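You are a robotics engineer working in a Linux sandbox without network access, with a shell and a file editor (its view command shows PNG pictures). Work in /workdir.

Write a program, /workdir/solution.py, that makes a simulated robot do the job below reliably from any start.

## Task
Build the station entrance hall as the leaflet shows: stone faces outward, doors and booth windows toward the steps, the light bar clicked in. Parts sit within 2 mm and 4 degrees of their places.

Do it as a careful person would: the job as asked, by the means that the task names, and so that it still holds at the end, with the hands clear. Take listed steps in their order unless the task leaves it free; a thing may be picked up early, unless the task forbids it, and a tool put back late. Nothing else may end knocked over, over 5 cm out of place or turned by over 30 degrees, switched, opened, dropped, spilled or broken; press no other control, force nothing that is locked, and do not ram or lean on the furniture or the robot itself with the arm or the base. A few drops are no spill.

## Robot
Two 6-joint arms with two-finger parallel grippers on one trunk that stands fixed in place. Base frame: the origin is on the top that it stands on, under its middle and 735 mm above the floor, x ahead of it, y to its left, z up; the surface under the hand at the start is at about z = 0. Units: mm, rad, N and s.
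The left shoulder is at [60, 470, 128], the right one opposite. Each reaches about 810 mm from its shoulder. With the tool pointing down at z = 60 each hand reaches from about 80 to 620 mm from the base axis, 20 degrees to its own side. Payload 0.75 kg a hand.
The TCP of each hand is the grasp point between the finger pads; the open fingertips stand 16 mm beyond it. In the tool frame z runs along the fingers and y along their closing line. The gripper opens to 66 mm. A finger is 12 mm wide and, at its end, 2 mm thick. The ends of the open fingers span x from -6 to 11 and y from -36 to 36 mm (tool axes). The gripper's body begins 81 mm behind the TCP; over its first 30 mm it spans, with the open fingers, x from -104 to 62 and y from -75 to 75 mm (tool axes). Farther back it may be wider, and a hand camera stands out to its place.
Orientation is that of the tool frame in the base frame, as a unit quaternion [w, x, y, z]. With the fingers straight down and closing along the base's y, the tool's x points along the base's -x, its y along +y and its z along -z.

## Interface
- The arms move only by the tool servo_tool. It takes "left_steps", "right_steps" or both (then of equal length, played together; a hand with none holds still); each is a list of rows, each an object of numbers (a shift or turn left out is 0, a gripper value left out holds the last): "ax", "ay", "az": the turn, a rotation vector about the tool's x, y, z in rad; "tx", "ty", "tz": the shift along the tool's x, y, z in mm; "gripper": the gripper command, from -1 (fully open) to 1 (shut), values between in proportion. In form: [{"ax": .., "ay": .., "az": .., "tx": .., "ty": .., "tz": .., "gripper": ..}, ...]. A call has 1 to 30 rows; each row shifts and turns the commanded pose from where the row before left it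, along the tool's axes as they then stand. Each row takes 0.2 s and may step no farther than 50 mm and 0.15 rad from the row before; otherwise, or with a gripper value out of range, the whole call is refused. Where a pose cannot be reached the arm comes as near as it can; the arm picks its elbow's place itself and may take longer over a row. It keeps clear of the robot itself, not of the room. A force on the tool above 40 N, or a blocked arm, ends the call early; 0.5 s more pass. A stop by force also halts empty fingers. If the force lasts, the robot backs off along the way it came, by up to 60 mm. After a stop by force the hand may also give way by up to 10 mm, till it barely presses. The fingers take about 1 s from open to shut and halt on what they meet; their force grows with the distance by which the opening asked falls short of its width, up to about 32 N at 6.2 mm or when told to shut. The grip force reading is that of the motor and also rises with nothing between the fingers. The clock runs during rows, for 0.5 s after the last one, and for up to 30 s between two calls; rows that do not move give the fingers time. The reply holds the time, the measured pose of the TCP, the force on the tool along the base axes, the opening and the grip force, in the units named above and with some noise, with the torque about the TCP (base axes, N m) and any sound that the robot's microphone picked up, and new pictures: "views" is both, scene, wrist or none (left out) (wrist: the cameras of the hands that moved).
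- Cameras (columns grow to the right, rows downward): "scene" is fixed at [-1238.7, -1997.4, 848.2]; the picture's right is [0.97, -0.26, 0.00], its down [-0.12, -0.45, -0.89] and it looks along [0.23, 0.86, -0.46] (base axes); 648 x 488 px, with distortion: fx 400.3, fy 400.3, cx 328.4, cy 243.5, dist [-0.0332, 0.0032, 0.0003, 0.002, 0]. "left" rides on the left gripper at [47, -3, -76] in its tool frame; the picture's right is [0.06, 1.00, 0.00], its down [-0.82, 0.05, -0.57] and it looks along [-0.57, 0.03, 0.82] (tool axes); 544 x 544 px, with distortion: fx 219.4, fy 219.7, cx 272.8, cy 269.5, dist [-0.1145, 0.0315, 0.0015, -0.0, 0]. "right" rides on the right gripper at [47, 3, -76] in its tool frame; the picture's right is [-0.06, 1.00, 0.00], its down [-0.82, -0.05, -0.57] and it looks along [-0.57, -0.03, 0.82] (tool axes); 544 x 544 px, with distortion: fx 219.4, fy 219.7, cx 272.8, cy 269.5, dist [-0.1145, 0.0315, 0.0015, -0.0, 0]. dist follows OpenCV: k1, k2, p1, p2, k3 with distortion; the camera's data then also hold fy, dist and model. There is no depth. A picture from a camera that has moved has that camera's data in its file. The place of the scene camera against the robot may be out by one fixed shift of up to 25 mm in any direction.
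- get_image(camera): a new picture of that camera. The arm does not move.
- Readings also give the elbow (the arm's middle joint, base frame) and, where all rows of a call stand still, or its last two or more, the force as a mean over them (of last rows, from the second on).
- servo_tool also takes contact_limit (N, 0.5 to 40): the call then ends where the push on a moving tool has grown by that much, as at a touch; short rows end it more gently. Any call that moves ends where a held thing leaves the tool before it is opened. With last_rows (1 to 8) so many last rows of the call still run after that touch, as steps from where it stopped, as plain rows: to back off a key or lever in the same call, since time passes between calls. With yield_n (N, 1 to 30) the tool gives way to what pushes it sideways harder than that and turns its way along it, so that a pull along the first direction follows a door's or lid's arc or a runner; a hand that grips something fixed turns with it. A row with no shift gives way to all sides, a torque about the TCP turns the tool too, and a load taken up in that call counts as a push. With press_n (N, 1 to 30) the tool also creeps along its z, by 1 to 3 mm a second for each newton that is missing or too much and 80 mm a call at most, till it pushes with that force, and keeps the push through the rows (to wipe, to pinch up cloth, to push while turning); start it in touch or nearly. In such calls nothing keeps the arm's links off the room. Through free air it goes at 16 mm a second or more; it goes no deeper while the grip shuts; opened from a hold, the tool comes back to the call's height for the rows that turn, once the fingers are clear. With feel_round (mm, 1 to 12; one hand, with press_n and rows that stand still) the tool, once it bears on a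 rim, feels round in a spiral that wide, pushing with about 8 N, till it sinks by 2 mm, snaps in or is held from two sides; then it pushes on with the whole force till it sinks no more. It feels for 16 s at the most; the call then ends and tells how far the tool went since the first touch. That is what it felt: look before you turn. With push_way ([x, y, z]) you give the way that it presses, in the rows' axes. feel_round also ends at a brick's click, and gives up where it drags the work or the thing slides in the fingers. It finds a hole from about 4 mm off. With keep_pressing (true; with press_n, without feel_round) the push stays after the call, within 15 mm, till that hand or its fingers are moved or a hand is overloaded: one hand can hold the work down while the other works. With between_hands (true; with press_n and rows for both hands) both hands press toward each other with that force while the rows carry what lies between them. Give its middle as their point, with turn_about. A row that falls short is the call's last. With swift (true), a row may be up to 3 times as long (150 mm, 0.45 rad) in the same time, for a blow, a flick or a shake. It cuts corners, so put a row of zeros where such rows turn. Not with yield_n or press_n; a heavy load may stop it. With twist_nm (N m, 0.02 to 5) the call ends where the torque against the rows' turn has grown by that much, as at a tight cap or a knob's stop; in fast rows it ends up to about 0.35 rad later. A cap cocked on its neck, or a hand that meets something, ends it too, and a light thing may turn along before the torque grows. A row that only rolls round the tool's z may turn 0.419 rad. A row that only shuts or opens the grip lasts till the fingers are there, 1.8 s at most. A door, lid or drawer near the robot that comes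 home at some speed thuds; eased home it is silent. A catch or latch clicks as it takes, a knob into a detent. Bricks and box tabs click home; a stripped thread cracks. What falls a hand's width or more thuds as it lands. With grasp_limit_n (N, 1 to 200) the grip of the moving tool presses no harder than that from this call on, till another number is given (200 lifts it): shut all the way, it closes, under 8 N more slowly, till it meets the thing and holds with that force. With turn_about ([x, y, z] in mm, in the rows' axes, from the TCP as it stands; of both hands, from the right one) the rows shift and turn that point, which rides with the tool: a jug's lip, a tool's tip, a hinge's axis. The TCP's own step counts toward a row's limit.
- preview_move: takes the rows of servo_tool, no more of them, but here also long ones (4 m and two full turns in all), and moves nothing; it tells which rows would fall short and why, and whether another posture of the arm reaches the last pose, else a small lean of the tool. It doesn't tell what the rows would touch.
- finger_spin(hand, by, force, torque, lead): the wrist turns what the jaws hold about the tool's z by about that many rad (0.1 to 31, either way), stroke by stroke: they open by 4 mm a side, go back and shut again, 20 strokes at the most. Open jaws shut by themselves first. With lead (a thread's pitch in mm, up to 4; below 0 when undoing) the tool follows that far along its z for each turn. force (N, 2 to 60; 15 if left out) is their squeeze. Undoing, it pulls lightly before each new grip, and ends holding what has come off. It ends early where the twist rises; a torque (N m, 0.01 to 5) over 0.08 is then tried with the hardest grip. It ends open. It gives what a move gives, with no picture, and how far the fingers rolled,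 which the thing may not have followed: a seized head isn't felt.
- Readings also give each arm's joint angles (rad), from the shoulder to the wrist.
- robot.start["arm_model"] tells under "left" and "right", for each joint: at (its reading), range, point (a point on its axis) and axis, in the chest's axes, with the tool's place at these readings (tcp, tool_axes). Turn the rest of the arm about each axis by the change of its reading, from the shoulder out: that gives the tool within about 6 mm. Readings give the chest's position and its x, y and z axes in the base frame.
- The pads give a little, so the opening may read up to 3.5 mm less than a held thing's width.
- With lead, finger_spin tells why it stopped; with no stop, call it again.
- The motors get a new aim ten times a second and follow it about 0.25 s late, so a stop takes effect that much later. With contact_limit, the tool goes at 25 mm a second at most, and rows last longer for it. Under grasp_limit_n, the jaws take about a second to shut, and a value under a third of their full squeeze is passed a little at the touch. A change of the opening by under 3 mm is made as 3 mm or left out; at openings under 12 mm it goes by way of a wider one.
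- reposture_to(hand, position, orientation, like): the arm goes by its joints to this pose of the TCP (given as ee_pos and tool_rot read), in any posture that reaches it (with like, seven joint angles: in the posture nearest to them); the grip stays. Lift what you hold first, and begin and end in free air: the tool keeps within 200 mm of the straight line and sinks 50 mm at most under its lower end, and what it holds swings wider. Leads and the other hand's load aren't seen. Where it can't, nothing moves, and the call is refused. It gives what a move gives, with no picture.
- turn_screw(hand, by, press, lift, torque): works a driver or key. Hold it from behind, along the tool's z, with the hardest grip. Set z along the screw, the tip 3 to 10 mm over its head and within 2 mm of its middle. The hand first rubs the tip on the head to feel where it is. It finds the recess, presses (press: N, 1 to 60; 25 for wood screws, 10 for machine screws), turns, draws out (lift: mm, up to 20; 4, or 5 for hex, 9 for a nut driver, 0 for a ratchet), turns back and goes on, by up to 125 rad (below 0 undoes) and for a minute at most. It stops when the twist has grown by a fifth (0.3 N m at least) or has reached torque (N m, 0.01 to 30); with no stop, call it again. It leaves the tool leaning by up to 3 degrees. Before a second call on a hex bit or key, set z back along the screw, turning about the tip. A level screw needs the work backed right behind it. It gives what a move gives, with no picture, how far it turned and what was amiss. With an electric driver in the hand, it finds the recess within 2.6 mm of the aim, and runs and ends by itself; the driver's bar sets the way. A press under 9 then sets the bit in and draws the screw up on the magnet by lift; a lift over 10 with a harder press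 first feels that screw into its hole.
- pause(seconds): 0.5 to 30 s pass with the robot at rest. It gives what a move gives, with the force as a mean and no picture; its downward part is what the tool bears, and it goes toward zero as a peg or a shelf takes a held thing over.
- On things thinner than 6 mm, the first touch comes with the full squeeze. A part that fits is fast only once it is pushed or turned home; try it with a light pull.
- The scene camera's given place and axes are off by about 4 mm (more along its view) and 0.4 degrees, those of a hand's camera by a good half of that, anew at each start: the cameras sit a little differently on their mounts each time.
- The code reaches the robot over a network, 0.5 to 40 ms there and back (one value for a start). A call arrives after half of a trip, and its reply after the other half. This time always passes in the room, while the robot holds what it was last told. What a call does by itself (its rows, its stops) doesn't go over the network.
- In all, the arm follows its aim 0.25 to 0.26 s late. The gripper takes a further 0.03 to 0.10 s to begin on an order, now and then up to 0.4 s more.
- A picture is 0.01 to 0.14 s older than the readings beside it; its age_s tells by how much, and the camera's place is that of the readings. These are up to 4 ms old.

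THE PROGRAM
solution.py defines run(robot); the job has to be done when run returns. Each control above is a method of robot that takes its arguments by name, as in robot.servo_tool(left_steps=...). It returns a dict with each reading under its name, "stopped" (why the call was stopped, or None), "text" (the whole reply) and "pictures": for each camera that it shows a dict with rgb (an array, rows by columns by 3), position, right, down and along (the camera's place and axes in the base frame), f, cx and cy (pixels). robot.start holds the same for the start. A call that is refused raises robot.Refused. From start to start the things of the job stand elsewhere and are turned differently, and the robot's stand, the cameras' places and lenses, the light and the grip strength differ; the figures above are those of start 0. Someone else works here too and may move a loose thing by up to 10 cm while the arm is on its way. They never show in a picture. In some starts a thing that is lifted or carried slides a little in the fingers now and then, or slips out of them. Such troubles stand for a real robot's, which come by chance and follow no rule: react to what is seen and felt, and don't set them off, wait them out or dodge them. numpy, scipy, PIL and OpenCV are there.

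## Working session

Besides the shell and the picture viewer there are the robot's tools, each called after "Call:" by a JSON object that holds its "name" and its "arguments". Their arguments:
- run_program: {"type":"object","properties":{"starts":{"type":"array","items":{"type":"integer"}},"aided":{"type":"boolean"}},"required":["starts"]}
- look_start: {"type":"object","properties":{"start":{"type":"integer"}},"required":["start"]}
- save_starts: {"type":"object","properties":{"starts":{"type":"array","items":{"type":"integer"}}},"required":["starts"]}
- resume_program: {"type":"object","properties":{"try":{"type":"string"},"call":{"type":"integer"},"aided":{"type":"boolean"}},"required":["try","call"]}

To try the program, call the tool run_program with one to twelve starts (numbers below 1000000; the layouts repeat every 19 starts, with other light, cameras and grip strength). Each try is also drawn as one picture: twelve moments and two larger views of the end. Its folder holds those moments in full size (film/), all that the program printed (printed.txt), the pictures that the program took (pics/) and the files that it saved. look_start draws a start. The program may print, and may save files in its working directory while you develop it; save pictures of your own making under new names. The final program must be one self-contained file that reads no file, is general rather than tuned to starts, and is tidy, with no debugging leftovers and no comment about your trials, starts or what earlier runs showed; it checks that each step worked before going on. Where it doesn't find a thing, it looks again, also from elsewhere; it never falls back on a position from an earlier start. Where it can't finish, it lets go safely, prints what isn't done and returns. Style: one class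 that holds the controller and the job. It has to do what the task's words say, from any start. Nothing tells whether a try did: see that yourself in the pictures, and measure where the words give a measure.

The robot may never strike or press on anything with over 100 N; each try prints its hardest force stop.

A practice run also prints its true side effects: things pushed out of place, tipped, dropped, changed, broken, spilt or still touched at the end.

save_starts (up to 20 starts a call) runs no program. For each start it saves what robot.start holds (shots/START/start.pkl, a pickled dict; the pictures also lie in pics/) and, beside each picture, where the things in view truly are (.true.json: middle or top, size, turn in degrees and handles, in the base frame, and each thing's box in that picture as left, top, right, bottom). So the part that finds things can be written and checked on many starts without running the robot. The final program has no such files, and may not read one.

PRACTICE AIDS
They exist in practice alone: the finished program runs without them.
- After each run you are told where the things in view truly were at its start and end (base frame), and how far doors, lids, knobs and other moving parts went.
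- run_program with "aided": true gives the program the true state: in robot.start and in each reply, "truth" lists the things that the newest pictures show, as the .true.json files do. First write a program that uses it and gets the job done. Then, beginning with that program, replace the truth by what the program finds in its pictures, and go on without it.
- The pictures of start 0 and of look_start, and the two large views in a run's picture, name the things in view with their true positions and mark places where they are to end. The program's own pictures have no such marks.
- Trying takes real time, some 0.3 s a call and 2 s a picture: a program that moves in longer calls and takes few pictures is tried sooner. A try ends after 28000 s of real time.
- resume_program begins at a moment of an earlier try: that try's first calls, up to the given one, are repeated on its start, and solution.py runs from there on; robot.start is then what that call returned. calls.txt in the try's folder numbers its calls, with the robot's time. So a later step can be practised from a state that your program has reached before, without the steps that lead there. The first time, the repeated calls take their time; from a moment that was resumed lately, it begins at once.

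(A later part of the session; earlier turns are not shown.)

```bash
cd /workdir && wc -l src/*.py dev/*.py && ls tmp | head -100
```

```text
   152 src/a_geometry.py
   142 src/b_shapes.py
   126 src/c_parts.py
    74 src/c_steps.py
   142 src/d_vision.py
   161 src/d_vision2.py
   208 src/e_control.py
   104 src/f_plan.py
   144 src/g_find.py
   125 src/h_survey.py
   287 src/i_handle.py
    58 src/j_job.py
     9 dev/data.py
    52 dev/ex.py
    32 dev/geo.py
   156 dev/harness.py
    20 dev/kin.py
    99 dev/lab.py
    19 dev/parts.py
   110 dev/shapes.py
     4 dev/sub.py
    25 dev/survey_probe.py
  2249 total
F.npy
a.txt
all.py
b.txt
ba.py
ba2.py
ba_004_start6.pkl
ba_005_start0.pkl
bench.py
bfit.py
bias.py
bl.py
body.pkl
body.py
body2.py
body3.py
cal.py
cal2.py
cfit.py
colours.npy
cs.py
cu.py
d.txt
d3.txt
d8.txt
dA.txt
dB.txt
dC.txt
dall.sh
det.py
dist.py
e.py
faces.py
fing.py
fitall.pkl
fitall.py
gt.py
gv.py
hand.py
ins.py
kin0.py
kp.py
lay
lg.py
lg.sh
lib.py
loc6.py
loc_006_start10.pkl
loc_006_start18.pkl
m.png
m1.png
m2.png
mf2.py
mfit.py
mont.py
odd.py
off.py
or1.py
or2.py
ortho.py
ov.py
ovl.py
pA.txt
pB.txt
p_bar.pkl
p_bar.png
p_booth.pkl
p_booth.png
p_column.pkl
p_column.png
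p_dome.pkl
p_dome.png
p_door.pkl
p_door.png
p_frame.pkl
p_frame.png
p_roof.pkl
p_roof.png
p_side.pkl
p_side.png
p_turret.pkl
p_turret.png
p_window.pkl
p_window.png
pfit.py
pk.sh
pl.py
pl2.py
plan.py
ps.txt
r.sh
show.py
src_a
src_b
st.sh
sum.py
t.py
t1.py
t2.py
t3.py
```

```bash
cd /workdir && cat src/a_geometry.py src/c_steps.py src/j_job.py
```

```text
"""Builds the model station entrance hall with two soft arms and their hand cameras.

The parts are known by their shapes and are found by fitting these shapes to the
pictures. The base plate anchors the frame in which the arms are calibrated.
"""
from itertools import islice, product
from types import SimpleNamespace as Record

import cv2
import numpy as np
from scipy.spatial import ConvexHull
from scipy.spatial.transform import Rotation

# ------------------------------------------------------------------ geometry

DEG = np.pi / 180
X, Y, Z = np.eye(3)


def frame(p=(0, 0, 0), R=np.eye(3)):
    T = np.eye(4)
    T[:3, :3], T[:3, 3] = R, p
    return T


def inverse(T):
    return frame(-T[:3, 3] @ T[:3, :3], T[:3, :3].T)


def carry(T, points):
    return np.asarray(points) @ T[:3, :3].T + T[:3, 3]


def skew(v):
    return np.array([[0, -v[2], v[1]], [v[2], 0, -v[0]], [-v[1], v[0], 0]])


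def spin(v):
    """The rotation matrix of a rotation vector."""
    angle = np.sqrt(np.dot(v, v)) + 1e-12
    K = skew(v) / angle
    return np.eye(3) + np.sin(angle) * K + (1 - np.cos(angle)) * K @ K


def nudge(T, x):
    """T shifted by x[:3] and turned about its own origin by x[3:], in world axes."""
    return frame(T[:3, 3] + x[:3], spin(x[3:]) @ T[:3, :3])


def offset(A, B):
    """The nudge that takes B to A."""
    return np.r_[A[:3, 3] - B[:3, 3], Rotation.from_matrix(A[:3, :3] @ B[:3, :3].T).as_rotvec()]


def lever(centre, T):
    """The matrix that turns a nudge about the centre into a nudge of T."""
    return np.block([[np.eye(3), -skew(T[:3, 3] - centre)], [np.zeros((3, 3)), np.eye(3)]])


def shifted(T, v):
    return frame(T[:3, 3] + v, T[:3, :3])


def upright(x, y, z, yaw=0):
    return frame((x, y, z), spin(Z * yaw))


HALF_TURN = upright(0, 0, 0, np.pi)


def heading(T):
    return np.arctan2(T[1, 0], T[0, 0])


def nearness(points, places):
    """Each point's distance from the nearest of the places, as seen from above."""
    gaps = np.asarray(points)[..., None, :2] - np.reshape(places, (-1, 3))[:, :2]
    return np.linalg.norm(gaps, axis=-1).min(-1, initial=np.inf)


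def tightness(mm, degrees):
    """The information matrix of a pose that is known to within these spreads."""
    return np.diag(np.r_[np.ones(3) / mm, np.ones(3) / degrees / DEG] ** 2)


def downward(yaw, pitch=0):
    """A tool that points down, its camera on the side opposite to yaw, leaning toward yaw."""
    return spin(Z * yaw) @ spin(-Y * pitch) @ np.diag([-1.0, 1, -1])


# ---------------------------------------------------------------- kinematics

HANDS = ('right', 'left')
SHOULDER = {'left': np.array([60, 470, 128.0]), 'right': np.array([60, -470, 128.0])}
JOINT_SIGNS = {'left': np.array([-1, 1, 1, -1, 1, -1]), 'right': np.ones(6)}
UPPER_ARM, FOREARM, HAND = np.array([59.75, 0, 300.03]), 300.0, 199.73
JOINT_LOW = np.array([-2.6, -1.2, 0.36, -2.9, 0.2, -3.0])
JOINT_HIGH = np.array([2.6, 1.2, 2.9, 2.9, 2.15, 3.0])
LINK_WEIGHTS = (7.8, 8.8, 8.8)
FRICTION_MIDDLE = np.array([0, -0.35, 0.25, 0, 0, 0]) * DEG
FRICTION_BAND = np.array([0.28, 0.65, 0.5, 0.25, 0.25, 0.3]) * DEG


def chain(hand, q):
    """The tool's pose, and a point on and the direction of each joint's axis."""
    R1 = spin(Z * q[0])
    R2 = R1 @ spin(Y * q[1])
    R3 = R2 @ spin(Y * q[2])
    R4 = R3 @ spin(Z * q[3])
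    R6 = R4 @ spin(Y * q[4]) @ spin(Z * q[5])
    shoulder = SHOULDER[hand]
    elbow = shoulder + R2 @ UPPER_ARM
    wrist = elbow + R3[:, 2] * FOREARM
    return (frame(wrist + R6[:, 2] * HAND, R6),
            np.array([shoulder, shoulder, elbow, wrist, wrist, wrist]),
            np.array([Z, R1[:, 1], R1[:, 1], R3[:, 2], R4[:, 1], R6[:, 2]]))


def jacobian(points, axes, at):
    return np.vstack([np.cross(axes, at - points).T, axes.T])


def joints_of(hand, T):
    """The elbow-up joint angles of a tool pose, or None beyond the arm's length."""
    w = T[:3, 3] - HAND * T[:3, 2] - SHOULDER[hand]
    upper, crook = np.linalg.norm(UPPER_ARM), np.arctan2(UPPER_ARM[0], UPPER_ARM[2])
    c = (w @ w - upper ** 2 - FOREARM ** 2) / (2 * upper * FOREARM)
    if abs(c) > 1:
        return None
    bend = np.arccos(c)
    q1 = np.arctan2(w[1], w[0])
    q2 = (np.arctan2(np.hypot(w[0], w[1]), w[2]) - crook
          - np.arctan2(FOREARM * np.sin(bend), upper + FOREARM * c))
    M = (spin(Z * q1) @ spin(Y * (q2 + bend + crook))).T @ T[:3, :3]
    return np.array([q1, q2, bend + crook, np.arctan2(M[1, 2], M[0, 2]),
                     np.arccos(np.clip(M[2, 2], -1, 1)), np.arctan2(M[2, 1], -M[2, 0])])


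def inward(hand, T):
    """The level direction from a pose to the arm's shoulder."""
    way = (SHOULDER[hand] - T[:3, 3]) * (1, 1, 0)
    return way / np.linalg.norm(way)


def gravity_torques(hand, q):
    T, points, axes = chain(hand, q)
    centres = ((points[1] + points[2]) / 2, (points[2] + points[3]) / 2, points[3] + T[:3, 2] * 100)
    levers = np.cross(Z, axes)
    return sum(weight / 1000 * ((points - centre) * levers).sum(1) * (np.arange(6) <= last)
                for weight, centre, last in zip(LINK_WEIGHTS, centres, (1, 2, 5)))




# ----------------------------------------------------------- grips and steps

FINGER_GAP, HOVER = 6.0, 40.0
PAD = np.mgrid[-3:8.1:1.5, 0:1, 3.5:16:1.5].reshape(3, -1).T
DIAGONALS = ((X + Y) / np.sqrt(2), (X - Y) / np.sqrt(2))
# Where a part may be pinched: point, closing axes, width, the tips' reach past the point, cost.
PINCHES = {
    'bench': [((0, 0, 10), [X], 35, 3.5, 0), ((0, 0, 8), [Y], 14, 2, 2)],
    'booth': [((0, 0, 30), [X], 32, 6, 0), ((0, 0, 30), [Y], 20, 6, 0.5),
              ((0, 0, 16), [X], 30, 5, 2), ((0, 0, 16), [Y], 18, 5, 2)],
    'window wall': [((0, 0, 84), [Y], 7, 7, 0)],
    'door wall': [((0, 0, 84), [Y], 7, 7, 0)],
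    'side wall': [((0, 0, 84), [Y], 7, 7, 0), ((0, 0, 70), [X], 46, 3, 4)],
    'column': [((0, 0, 86), [X, Y], 12, 6, 0), ((0, 0, 60), [X, Y], 12, 6, 4)],
    'ceiling frame': [((0, -14, 12), [Y], 16, 6, 0)],
    'light bar': [((x, 0, 5), [Y], 13, 3, abs(x) / 14) for x in (0, -58, 58)],
    'roof': [((0, 0, 38), [X, Y], 32, 6, 0)],
    'turret': [((0, 0, 30), [X, Y], 28, 6, 0), ((0, 0, 17), [X, Y], 24, 6, 0.5)],
    'dome': [((0, 0, 8), [X, Y, *DIAGONALS], 24, 4, 0)]}


def grips_of(form):
    """The ways to hold a part, the handiest first; hold is the part's pose in the tool's frame."""
    if hasattr(form, 'grips'):
        return form.grips
    grips = []
    for point, axes, width, reach, cost in PINCHES[form.name]:
        opening = min(width + 2 * FINGER_GAP, 66)
        palm, *fingers = (cloud([b]) for b in hand_bodies(frame(), opening))
        pads = np.vstack([PAD + Y * side * (width / 2 - 1.5) for side in (-1, 1)])
        for axis, pitch, side, less in product(axes, np.arange(-180, 180, 10) * DEG, (1, -1), (0, 2.5, 5)):
            along = -spin(axis * pitch) @ Z
            R = np.c_[np.cross(side * axis, along), side * axis, along]
            G = frame(point - R @ (2.5, 0, 16 - reach + less), R)
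            touch = (gap(form, carry(G, pads)) < 0).sum()
            if touch >= 12 and gap(form, carry(G, palm)).min() > 6 and gap(form, carry(G, np.vstack(fingers))).min() > 2:
                grips.append(Record(hold=inverse(G), point=np.array(point), axis=side * axis, width=width,
                                    opening=opening, cost=cost + 3 * min(abs(pitch), 1) ** 2 + 0.6 * less))
    form.grips = sorted(grips, key=lambda grip: grip.cost)
    return form.grips


def squared(hold, grip):
    """A part's pose in the tool's frame once the flat pads have centred and squared it."""
    R = spin(np.cross(hold[:3, :3] @ grip.axis, Y)) @ hold[:3, :3]
    return frame(carry(hold, grip.point) * (1, 0, 1) - R @ grip.point, R)


def step(form, base, x, y, z, yaw=0, depth=SOCKET_DEPTH):
    """A part's place on the part below it; it enters its seat by depth."""
    return Record(form=form, base=base, place=upright(x, y, z, yaw * DEG), depth=depth)


STEPS = ([step(BENCH, PLATE, x, 18, -5) for x in (44.1, -44.1)]
         + [step(BOOTH, PLATE, 0, 30, -5), step(WINDOW_WALL, PLATE, 0, 50.1, -5, 180),
            step(SIDE_WALL, PLATE, -80.3, 18, -5, -90), step(SIDE_WALL, PLATE, 80.3, 18, -5, 90),
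            step(DOOR_WALL, PLATE, 0, -14.2, -5)]
         + [step(COLUMN, PLATE, x, -48.3, -5) for x in COLUMN_XS[::-1]]
         + [step(FRAME, PLATE, 0, 0, 95, depth=6), step(BAR, FRAME, 0, 19, 6, depth=11.3),
            step(ROOF, FRAME, 0, 0, 17.3, depth=4.7), step(TURRET, ROOF, 0, 0, 37.5, depth=6.3),
            step(DOME, TURRET, 0, 0, 36.4, depth=6.6)])


def turns_of(form, T):
    return [T @ upright(0, 0, 0, 2 * np.pi * k / form.turns) for k in range(form.turns)]


def misfit(form, T, goal):
    """How far a part's foot is beside its goal at most, how far above it, and its tilt in degrees."""
    foot = form.box[::2] * (1, 1, 0) * (form is not DOME)
    way = carry(T, foot) - carry(goal, foot)
    return np.abs(way @ goal[:3, :2]).max(), way[:, 2].max(), np.arccos(min(T[:3, 2] @ goal[:3, 2], 1)) / DEG

    # ---- the job

    def recover(self):
        """After a trouble: puts down what is still held, and takes both hands out of the way."""
        for arm in self.arms:
            if arm.held is not None and arm.opening < 0.55 * arm.width:
                self.forget(arm.held)
                arm.held = None
            if arm.held is None and arm.opening < 40:
                self.grip(arm, arm.opening + 2 * FINGER_GAP + 3)
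            if self.room(arm, [arm.q])[0] < 10:
                T = self.tool(arm)
                aside = inward(arm.name, T) * -8 * (nearness(T[:3, 3], SHOULDER[arm.name]) < 230)
                self.glide(arm, shifted(T, Z * 25 + aside), 8)
        for arm in self.arms:
            if arm.held is not None:
                self.park(self.other(arm))
                grip = Record(hold=arm.hold, opening=arm.grip.opening)
                places = (T for rest in (0 * X, X, Y, -X, -Y) for T in self.spare_places(arm.held, spin(rest * np.pi / 2))[:150]
                          if self.access(arm, arm.held, T, grip) < np.inf)
                for T in islice(places, 1):
                    self.set_down(arm, T)

    def install(self, step):
        """Carries out one step of the leaflet, by way of spare places where a part needs another grip."""
        base = next(thing for thing in [self.plate] + self.things if thing.shape is step.base)
        for _ in range(8):
            try:
                self.recover()
                self.park(self.left)
                thing = self.loose(step.form)
                self.park(self.left)
                for arm, grip, T, final in islice(self.plans(thing, turns_of(step.form, base.T @ step.place)), 40):
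                    if self.take(arm, thing, grip):
                        break
                else:
                    raise Trouble(f'no grip is found for the {step.form.name}')
                if final:
                    self.seat(step, base, inverse(base.T) @ T)
                    return True
                self.set_down(arm, T)
            except Trouble as trouble:
                print(f'Trying again: {trouble}.')
        return False

    def build(self):
        self.set_up()
        for step in STEPS:
            if not self.install(step):
                print('not done', step.form.name)
                break
        for arm in self.arms[::-1]:
            self.park(arm)


def run(robot):
    Builder(robot).build()
```

```bash
cd /workdir && cat src/e_control.py src/f_plan.py
```

```text
# ---------------------------------------------------------------- controller

# Spreads of an arm's errors: joint zeros, sag per N m, the shoulder's pose, the camera's mount.
ARM_SPREADS = np.r_[[3 * DEG] * 6, [0.3 * DEG] * 6, 3, 3, 4, [0.4 * DEG] * 3, [2.5] * 3, [0.3 * DEG] * 3]
# The first sight of the plate fixes the world's frame, so both shoulders may be off together.
COMMON_ERROR = np.zeros((3, 48))
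COMMON_ERROR[0, [12, 36]] = COMMON_ERROR[1, [13, 37]] = 40
COMMON_ERROR[2, [17, 41, 36]] = np.array([1, 1, -2 * SHOULDER['left'][1]]) * 5 * DEG
ERROR_PRIOR = np.diag(np.tile(ARM_SPREADS, 2) ** 2) + COMMON_ERROR.T @ COMMON_ERROR
JOINT_LEVERS = np.array([450, 450, 350, 200, 250, 100])
MARGINS = (18, 8)
MODEL_NOISE = np.linalg.inv(tightness(0.25, 0.06))
STIFFNESS = np.array([43, 265, 227, 10, 37, 10]) * 1100.0  # of the joints, in N mm per rad
# How tightly a placed part keeps its pose; how a held one does, if it sits firm and if it has slid.
SOCKET_SLACK, STOREY_SLACK = tightness((0.35, 0.35, 0.2), (0.6, 0.6, 0.3)), tightness((1.5, 1.5, 0.4), (0.2, 0.2, 0.4))
FIRM, SLID = tightness((1, 0.35, 1), (0.5, 1.5, 0.35)), tightness((4, 0.5, 4), (0.8, 7, 0.5))
PECKS = [0 * X, 0 * X] + [spin(Z * k * 2.4) @ Y * (1 + 0.06 * k) for k in range(10)]
HOMES = {'right': frame((270, -430, 260), downward(0)),
         'left': frame((250, 400, 260), downward(-40 * DEG, 20 * DEG))}
# Where to look for the plate; bearing, slant and distance of the looks at it; spots and bearings of a survey.
PLATE_LOOKS = ((330, -250), (330, -420), (330, -80), (220, -250))
CALIBRATION_LOOKS = {'right': ((0, 10, 330), (60, 20, 290), (120, 0, 270), (170, -15, 270), (60, -20, 280),
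                               (-30, 20, 280), (-80, 0, 260)),
                     'left': ((-65, 35, 390), (-45, 45, 370), (-85, 50, 360))}
SURVEYS = {'right': ((250, -480, 0), (440, -470, -30), (130, -280, 60), (120, -80, 60), (270, -30, 30), (430, -40, 60)),
           'left': ((130, 110, -60), (280, 130, -90), (440, 130, -30), (380, 40, -90))}


class Trouble(Exception):
    """A step did not work."""


class Builder:
    """Drives the robot and builds the hall."""

    def __init__(self, robot):
        self.robot = robot
        self.random = np.random.default_rng(1)
        self.errors, self.doubt, self.fixes = np.zeros(48), ERROR_PRIOR, []
        self.arms = [Record(name=name, slot=slice(24 * i, 24 * i + 24), aim=None, held=None, hold=None)
                     for i, name in enumerate(HANDS)]
        self.right, self.left = self.arms
        self.read(robot.start)
        for arm in self.arms:
            picture = robot.start['pictures'][arm.name]
            u, _, v = np.linalg.svd(np.c_[picture['right'], picture['down'], picture['along']])
            arm.mount = inverse(chain(arm.name, arm.q)[0]) @ frame(picture['position'], u @ v)
            arm.lens = np.r_[picture['f'], picture['fy'], picture['cx'], picture['cy'], picture['dist'][:4]]
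        self.scenery = [body(form, np.eye(4)) for form in ROOM]
        self.plate, self.keep_out, self.things, self.views, self.mirages = None, [], [], [], {}

    # ---- readings and calibration

    def read(self, reply):
        """Takes in a reply; the joint angles are sharpened by the pose that comes with them."""
        self.reply = reply
        for arm in self.arms:
            q = np.delete(reply[arm.name + '_joint angles'], 2) * JOINT_SIGNS[arm.name]
            turn = Rotation.from_quat(np.roll(reply[arm.name + '_tool_rot'], -1)).as_matrix()
            T, points, axes = chain(arm.name, q)
            J = jacobian(points, axes, T[:3, 3])
            weighted = J.T @ tightness(0.08, 0.05)
            miss = offset(frame(reply[arm.name + '_ee_pos'], turn), T)
            arm.q = q + np.linalg.solve(weighted @ J + np.eye(6) / 0.0004 ** 2, weighted @ miss)
            arm.aim = arm.q if arm.aim is None else arm.aim
            arm.opening = reply[arm.name + '_grip_width']
            arm.force = np.array(reply[arm.name + '_contact_force'])
            if arm.held is not None:
                arm.held.T = self.tool(arm) @ arm.hold

    def shoulder_error(self, arm):
        return nudge(frame(SHOULDER[arm.name]), self.errors[arm.slot][12:18]) @ frame(-SHOULDER[arm.name])

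    def joint_error(self, arm, q):
        return self.errors[arm.slot][:6] + self.errors[arm.slot][6:12] * gravity_torques(arm.name, q)

    def tool(self, arm, q=None):
        """Where the tool truly is at these joint readings."""
        q = arm.q if q is None else q
        return self.shoulder_error(arm) @ chain(arm.name, q + self.joint_error(arm, q))[0]

    def eye(self, arm):
        """The camera's pose in the tool's frame."""
        return nudge(arm.mount, self.errors[arm.slot][18:])

    def readings_for(self, arm, T):
        """The joint readings at which the tool is truly at T, or None out of range."""
        q = joints_of(arm.name, inverse(self.shoulder_error(arm)) @ T)
        if q is None:
            return None
        q = q - self.joint_error(arm, q - self.joint_error(arm, q))
        q[5] = (q[5] + np.pi) % (2 * np.pi) - np.pi
        return q if ((q > JOINT_LOW) & (q < JOINT_HIGH)).all() else None

    def camera(self, arm, q):
        """The camera's pose at these readings and how it depends on the arm's errors."""
        B = self.shoulder_error(arm)
        T, points, axes = chain(arm.name, q + self.joint_error(arm, q))
        T = B @ T
        C = T @ self.eye(arm)
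        J = jacobian(carry(B, points), axes @ B[:3, :3].T, C[:3, 3])
        rates = np.zeros((6, len(self.errors)))
        rates[:, arm.slot] = np.hstack([J, J * gravity_torques(arm.name, q), lever(SHOULDER[arm.name], C),
                                        np.kron(np.eye(2), T[:3, :3])])
        return C, rates

    def learn(self, view):
        """Refits the arms' errors, given one more view whose true pose has been found."""
        seen = np.linalg.inv(view.spread) - view.info
        place = nudge(view.T, np.linalg.solve(seen + 1e-4 * np.eye(6), view.info @ offset(view.T, view.prior)))
        self.fixes.append((view.arm, view.q, place, np.linalg.solve(np.eye(6) + seen @ MODEL_NOISE, seen)))
        early = sum(arm is view.arm for arm, *_ in self.fixes) < 6
        for _ in range(3 if early else 1):
            H = np.linalg.inv(ERROR_PRIOR)
            pull = -H @ self.errors
            for arm, q, T, info in self.fixes:
                C, J = self.camera(arm, q)
                miss = offset(T, C)
                weighted = J.T @ info / (1 if early else 1 + miss @ info @ miss / 60)
                H, pull = H + weighted @ J, pull + weighted @ miss
            self.doubt = np.linalg.inv(H)
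            self.errors = self.errors + self.doubt @ pull
        for fixture in self.scenery[:len(ROOM)]:
            fixture.T = self.shoulder_error(self.right)

    def blank(self, arm, q):
        """The view that an arm's camera has at these readings, still without a picture."""
        C, J = self.camera(arm, q)
        screens = [b for each in self.arms for b in self.limbs(each, q if each is arm else each.q, each.opening)]
        return Record(arm=arm, q=q, lens=arm.lens, T=C, prior=C, screens=screens,
                      info=np.linalg.inv(J @ self.doubt @ J.T + 4 * MODEL_NOISE))

    def snap(self, arm):
        view = self.blank(arm, arm.q)
        view.image = self.robot.get_image(camera=arm.name)['pictures'][arm.name]['rgb'].astype(np.float32)
        return view

    # ---- motion

    def rows(self, arm, poses, stretch=1):
        """The steps of the tool that lead its command through these poses."""
        rows, T = [], chain(arm.name, arm.aim)[0]
        for pose in poses:
            way = offset(pose, T)
            n = int(max(np.linalg.norm(way[:3]) / 48, np.linalg.norm(way[3:]) / 0.145) / stretch) + 1
            for _ in range(n):
                row = np.r_[way[:3] @ T[:3, :3], way[3:] @ T[:3, :3]] / n
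                rows.append(dict(zip(('tx', 'ty', 'tz', 'ax', 'ay', 'az'), row.tolist())))
                T = nudge(T, way / n)
        return rows

    def send(self, arm, aims, rest=0, **options):
        """Plays joint aims as rows; returns why the robot stopped early, if it did."""
        rows = self.rows(arm, [chain(arm.name, aim)[0] for aim in aims])
        rows += [{'tz': 0.0}] * rest
        for i in range(0, len(rows), 30):
            self.read(self.robot.servo_tool(**{arm.name + '_steps': rows[i:i + 30]}, **options))
            if 'out of reach' in self.reply['text']:
                arm.aim = arm.q + FRICTION_MIDDLE
                raise Trouble('the arm fell short')
            if self.reply['stopped']:
                break
        arm.aim = aims[-1] if len(aims) else arm.aim
        return self.reply['stopped']

    def follow(self, arm, path, rest=0, touching=False, **options):
        """Leads the joints along a path of readings, each ahead by the lag that friction causes."""
        aims, at, aim, lead = [], arm.q, arm.aim, arm.aim - arm.q
        for q in path:
            moves = np.abs(q - at) > 0.05 * DEG
            lead = np.where(moves, FRICTION_MIDDLE + np.sign(q - at) * FRICTION_BAND, lead)
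            aim, at = np.where(moves, q + lead, aim), np.where(moves, q, at)
            aims.append(aim)
        stopped = self.send(arm, aims, rest, **options)
        if stopped:
            arm.aim = arm.q + FRICTION_MIDDLE
        elif not touching:
            lag = arm.aim - arm.q
            lag = np.where(moves, lag + 0.6 * (lead - lag), lag)
            arm.aim = arm.q + np.clip(lag, FRICTION_MIDDLE - 1.3 * FRICTION_BAND,
                                      FRICTION_MIDDLE + 1.3 * FRICTION_BAND)
        return stopped

    def straight(self, arm, start, goal, step=30):
        """The readings along a straight way of the tool, or None where they leave the range."""
        way = offset(goal, start)
        n = int(max(np.linalg.norm(way[:3]) / step, np.linalg.norm(way[3:]) / (step * 0.004))) + 1
        path = [self.readings_for(arm, nudge(start, way * (i + 1) / n)) for i in range(n)]
        return None if any(q is None for q in path) else path

    def glide(self, arm, goal, step=30, **options):
        path = self.straight(arm, self.tool(arm), goal, step)
        if path is None:
            raise Trouble('a pose is out of reach')
        return self.follow(arm, path, **options)

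    def swing(self, arm, goal, **options):
        q = self.readings_for(arm, goal)
        if q is None:
            raise Trouble('a pose is out of reach')
        n = int(max(np.abs(q - arm.q).max() / 0.13, np.linalg.norm(offset(goal, self.tool(arm))[:3]) / 35)) + 1
        return self.follow(arm, list(np.linspace(arm.q, q, n + 1)[1:]), **options)

    def grip(self, arm, opening, **options):
        order = float(np.clip(1 - opening / 33, -1, 1))
        self.read(self.robot.servo_tool(**{arm.name + '_steps': [{'gripper': order}]}, **options))


    # ---- planning

    def limbs(self, arm, q, opening):
        """The hand and the forearm as bodies, at these readings."""
        B = self.shoulder_error(arm)
        T, points, axes = chain(arm.name, q + self.joint_error(arm, q))
        forearm = frame(points[3], np.c_[np.cross(axes[4], axes[3]), axes[4], axes[3]])
        return hand_bodies(B @ T, opening) + [body(LOWER_ARM, B @ forearm)]

    def obstacles(self, arm, but=None):
        other = self.left if arm is self.right else self.right
        return (self.scenery + self.keep_out + self.limbs(other, other.q, other.opening)
                + [thing for thing in self.things if thing is not but and thing is not arm.held])

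    def room(self, arm, path, opening=None):
        """The clearance of the arm, and of what it holds, at each of these readings."""
        clouds = []
        for q in path:
            bodies = self.limbs(arm, q, arm.opening if opening is None else opening)
            clouds.append(cloud(bodies + ([body(arm.held.shape, bodies[0].T @ arm.hold)] if arm.held else [])))
        return clearance(np.array(clouds), self.obstacles(arm))

    def leg(self, arm, a, b, margin):
        """Readings from one stop to the next, closer together where it is tight; None if it is too tight.

        From an end to a stop above it the tool rises before it bends aside, and only has to keep its clearance.
        """
        if a.end is b.end:
            rise = a.rise + b.rise
            path = [self.readings_for(arm, shifted(a.end, rise * (t ** 2.5, t ** 2.5, t)))
                    for t in np.linspace(0, 1, int(np.abs(rise).sum() / 9) + 2)]
            if any(q is None for q in path):
                return None
            path = np.array(path[::-1] if a.rise.any() else path)
        else:
            path = np.linspace(a.q, b.q, int(np.abs(b.q - a.q) @ JOINT_LEVERS / 22) + 2)
        moves = np.abs(np.diff(path, axis=0))
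        way = np.r_[0, np.cumsum(moves @ JOINT_LEVERS)] * (a.end is not b.end)
        need = np.minimum(margin, np.minimum(a.room + 0.15 * way, b.room + 0.15 * (way[-1] - way)) - 1.5)
        if len(path) > 3 and (self.room(arm, path[3::6]) < need[3::6]).any():
            return None
        room = self.room(arm, path)
        if (room < need).any():
            return None
        times = np.maximum(moves @ JOINT_LEVERS / np.clip(3 * room[1:], 20, 75), moves.max(1) / 0.14)
        times = np.r_[0, np.cumsum(times + 1e-6)]
        ticks = np.linspace(0, times[-1], int(times[-1]) + 2)[1:]
        return list(np.array([np.interp(ticks, times, joint) for joint in path.T]).T) + [b.q]

    def routes(self, arm, start, goal):
        """Clear ways between two sets of readings, by way of stops above them; roomy and short ones first."""
        ends, legs = [], {}
        for q in (start, goal):
            T = self.tool(arm, q)
            backs = (0, 70, 150) if nearness(T[:3, 3], SHOULDER[arm.name]) > 270 else (0, -40, -100)
            rises = [Z * up + inward(arm.name, T) * back for up, back in product((25, 70, 120, 190), backs)]
            stops = [Record(q=q, rise=0 * Z, end=T)]
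            stops += [Record(q=via, rise=rise, end=T) for rise in rises for via in [self.readings_for(arm, shifted(T, rise))]
                      if via is not None and np.abs(via - q).max() < 1.5]
            for stop, room in zip(stops, self.room(arm, [stop.q for stop in stops])):
                stop.room = room
            ends.append([stop for stop in stops if stop.q is q or stop.room > 8])
        ways = [[ends[0][0], a, b, ends[1][0]] for a, b in product(*ends)]
        ways.sort(key=lambda way: (np.abs(np.diff([stop.q for stop in way], axis=0)) @ JOINT_LEVERS).sum())
        for margin, way in product(MARGINS, ways):
            pairs = {(id(a), id(b), margin): (a, b, margin) for a, b in zip(way, way[1:]) if a is not b}
            for key in sorted(pairs, key=lambda key: key not in legs):
                if key not in legs:
                    legs[key] = self.leg(arm, *pairs[key])
                if legs[key] is None:
                    break
            else:
                yield [q for key in pairs for q in legs[key]]

    def allowed(self, arm, path):
        """Whether the robot finds that this path from here keeps clear of its own body."""
        picks = np.unique((np.linspace(0, 1, 28) ** 1.3 * (len(path) - 1)).round().astype(int))
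        poses = [chain(arm.name, path[i] + FRICTION_MIDDLE)[0] for i in picks]
        rows = self.rows(arm, [shifted(T, inward(arm.name, T) * min(1.5 * i, 6)) for i, T in enumerate(poses)], 20)
        try:
            return 'every row is in reach' in self.robot.preview_move(**{arm.name + '_steps': rows})['text']
        except self.robot.Refused:
            return True

    def travel(self, arm, goal, then=()):
        """Takes the arm to these readings by a clear way; False if there is none."""
        for path in islice(self.routes(arm, arm.q, goal), 3):
            if self.allowed(arm, path + list(then)):
                if self.follow(arm, path):
                    raise Trouble('the arm was stopped on its way: ' + self.reply['stopped'])
                return True
        return False

    def viewpoints(self, arm, target, distances, bearing=None, slants=(0, 20, 40)):
        """Readings from which the hand's camera sees the target, with the camera's place."""
        toward = np.arctan2(*(target - SHOULDER[arm.name])[1::-1])
        for distance, slant, turn in product(distances, slants, (0, -40, 40, -80, 80, -130, 130)):
            R = downward((toward if bearing is None else bearing) + turn * DEG, slant * DEG)
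            sight = np.array([0, -0.55, 1]) / np.hypot(0.55, 1)
            T = frame(target - R @ carry(self.eye(arm), sight * distance), R)
            q = self.readings_for(arm, T)
            if q is not None:
                yield q, carry(T, self.eye(arm)[:3, 3])
```

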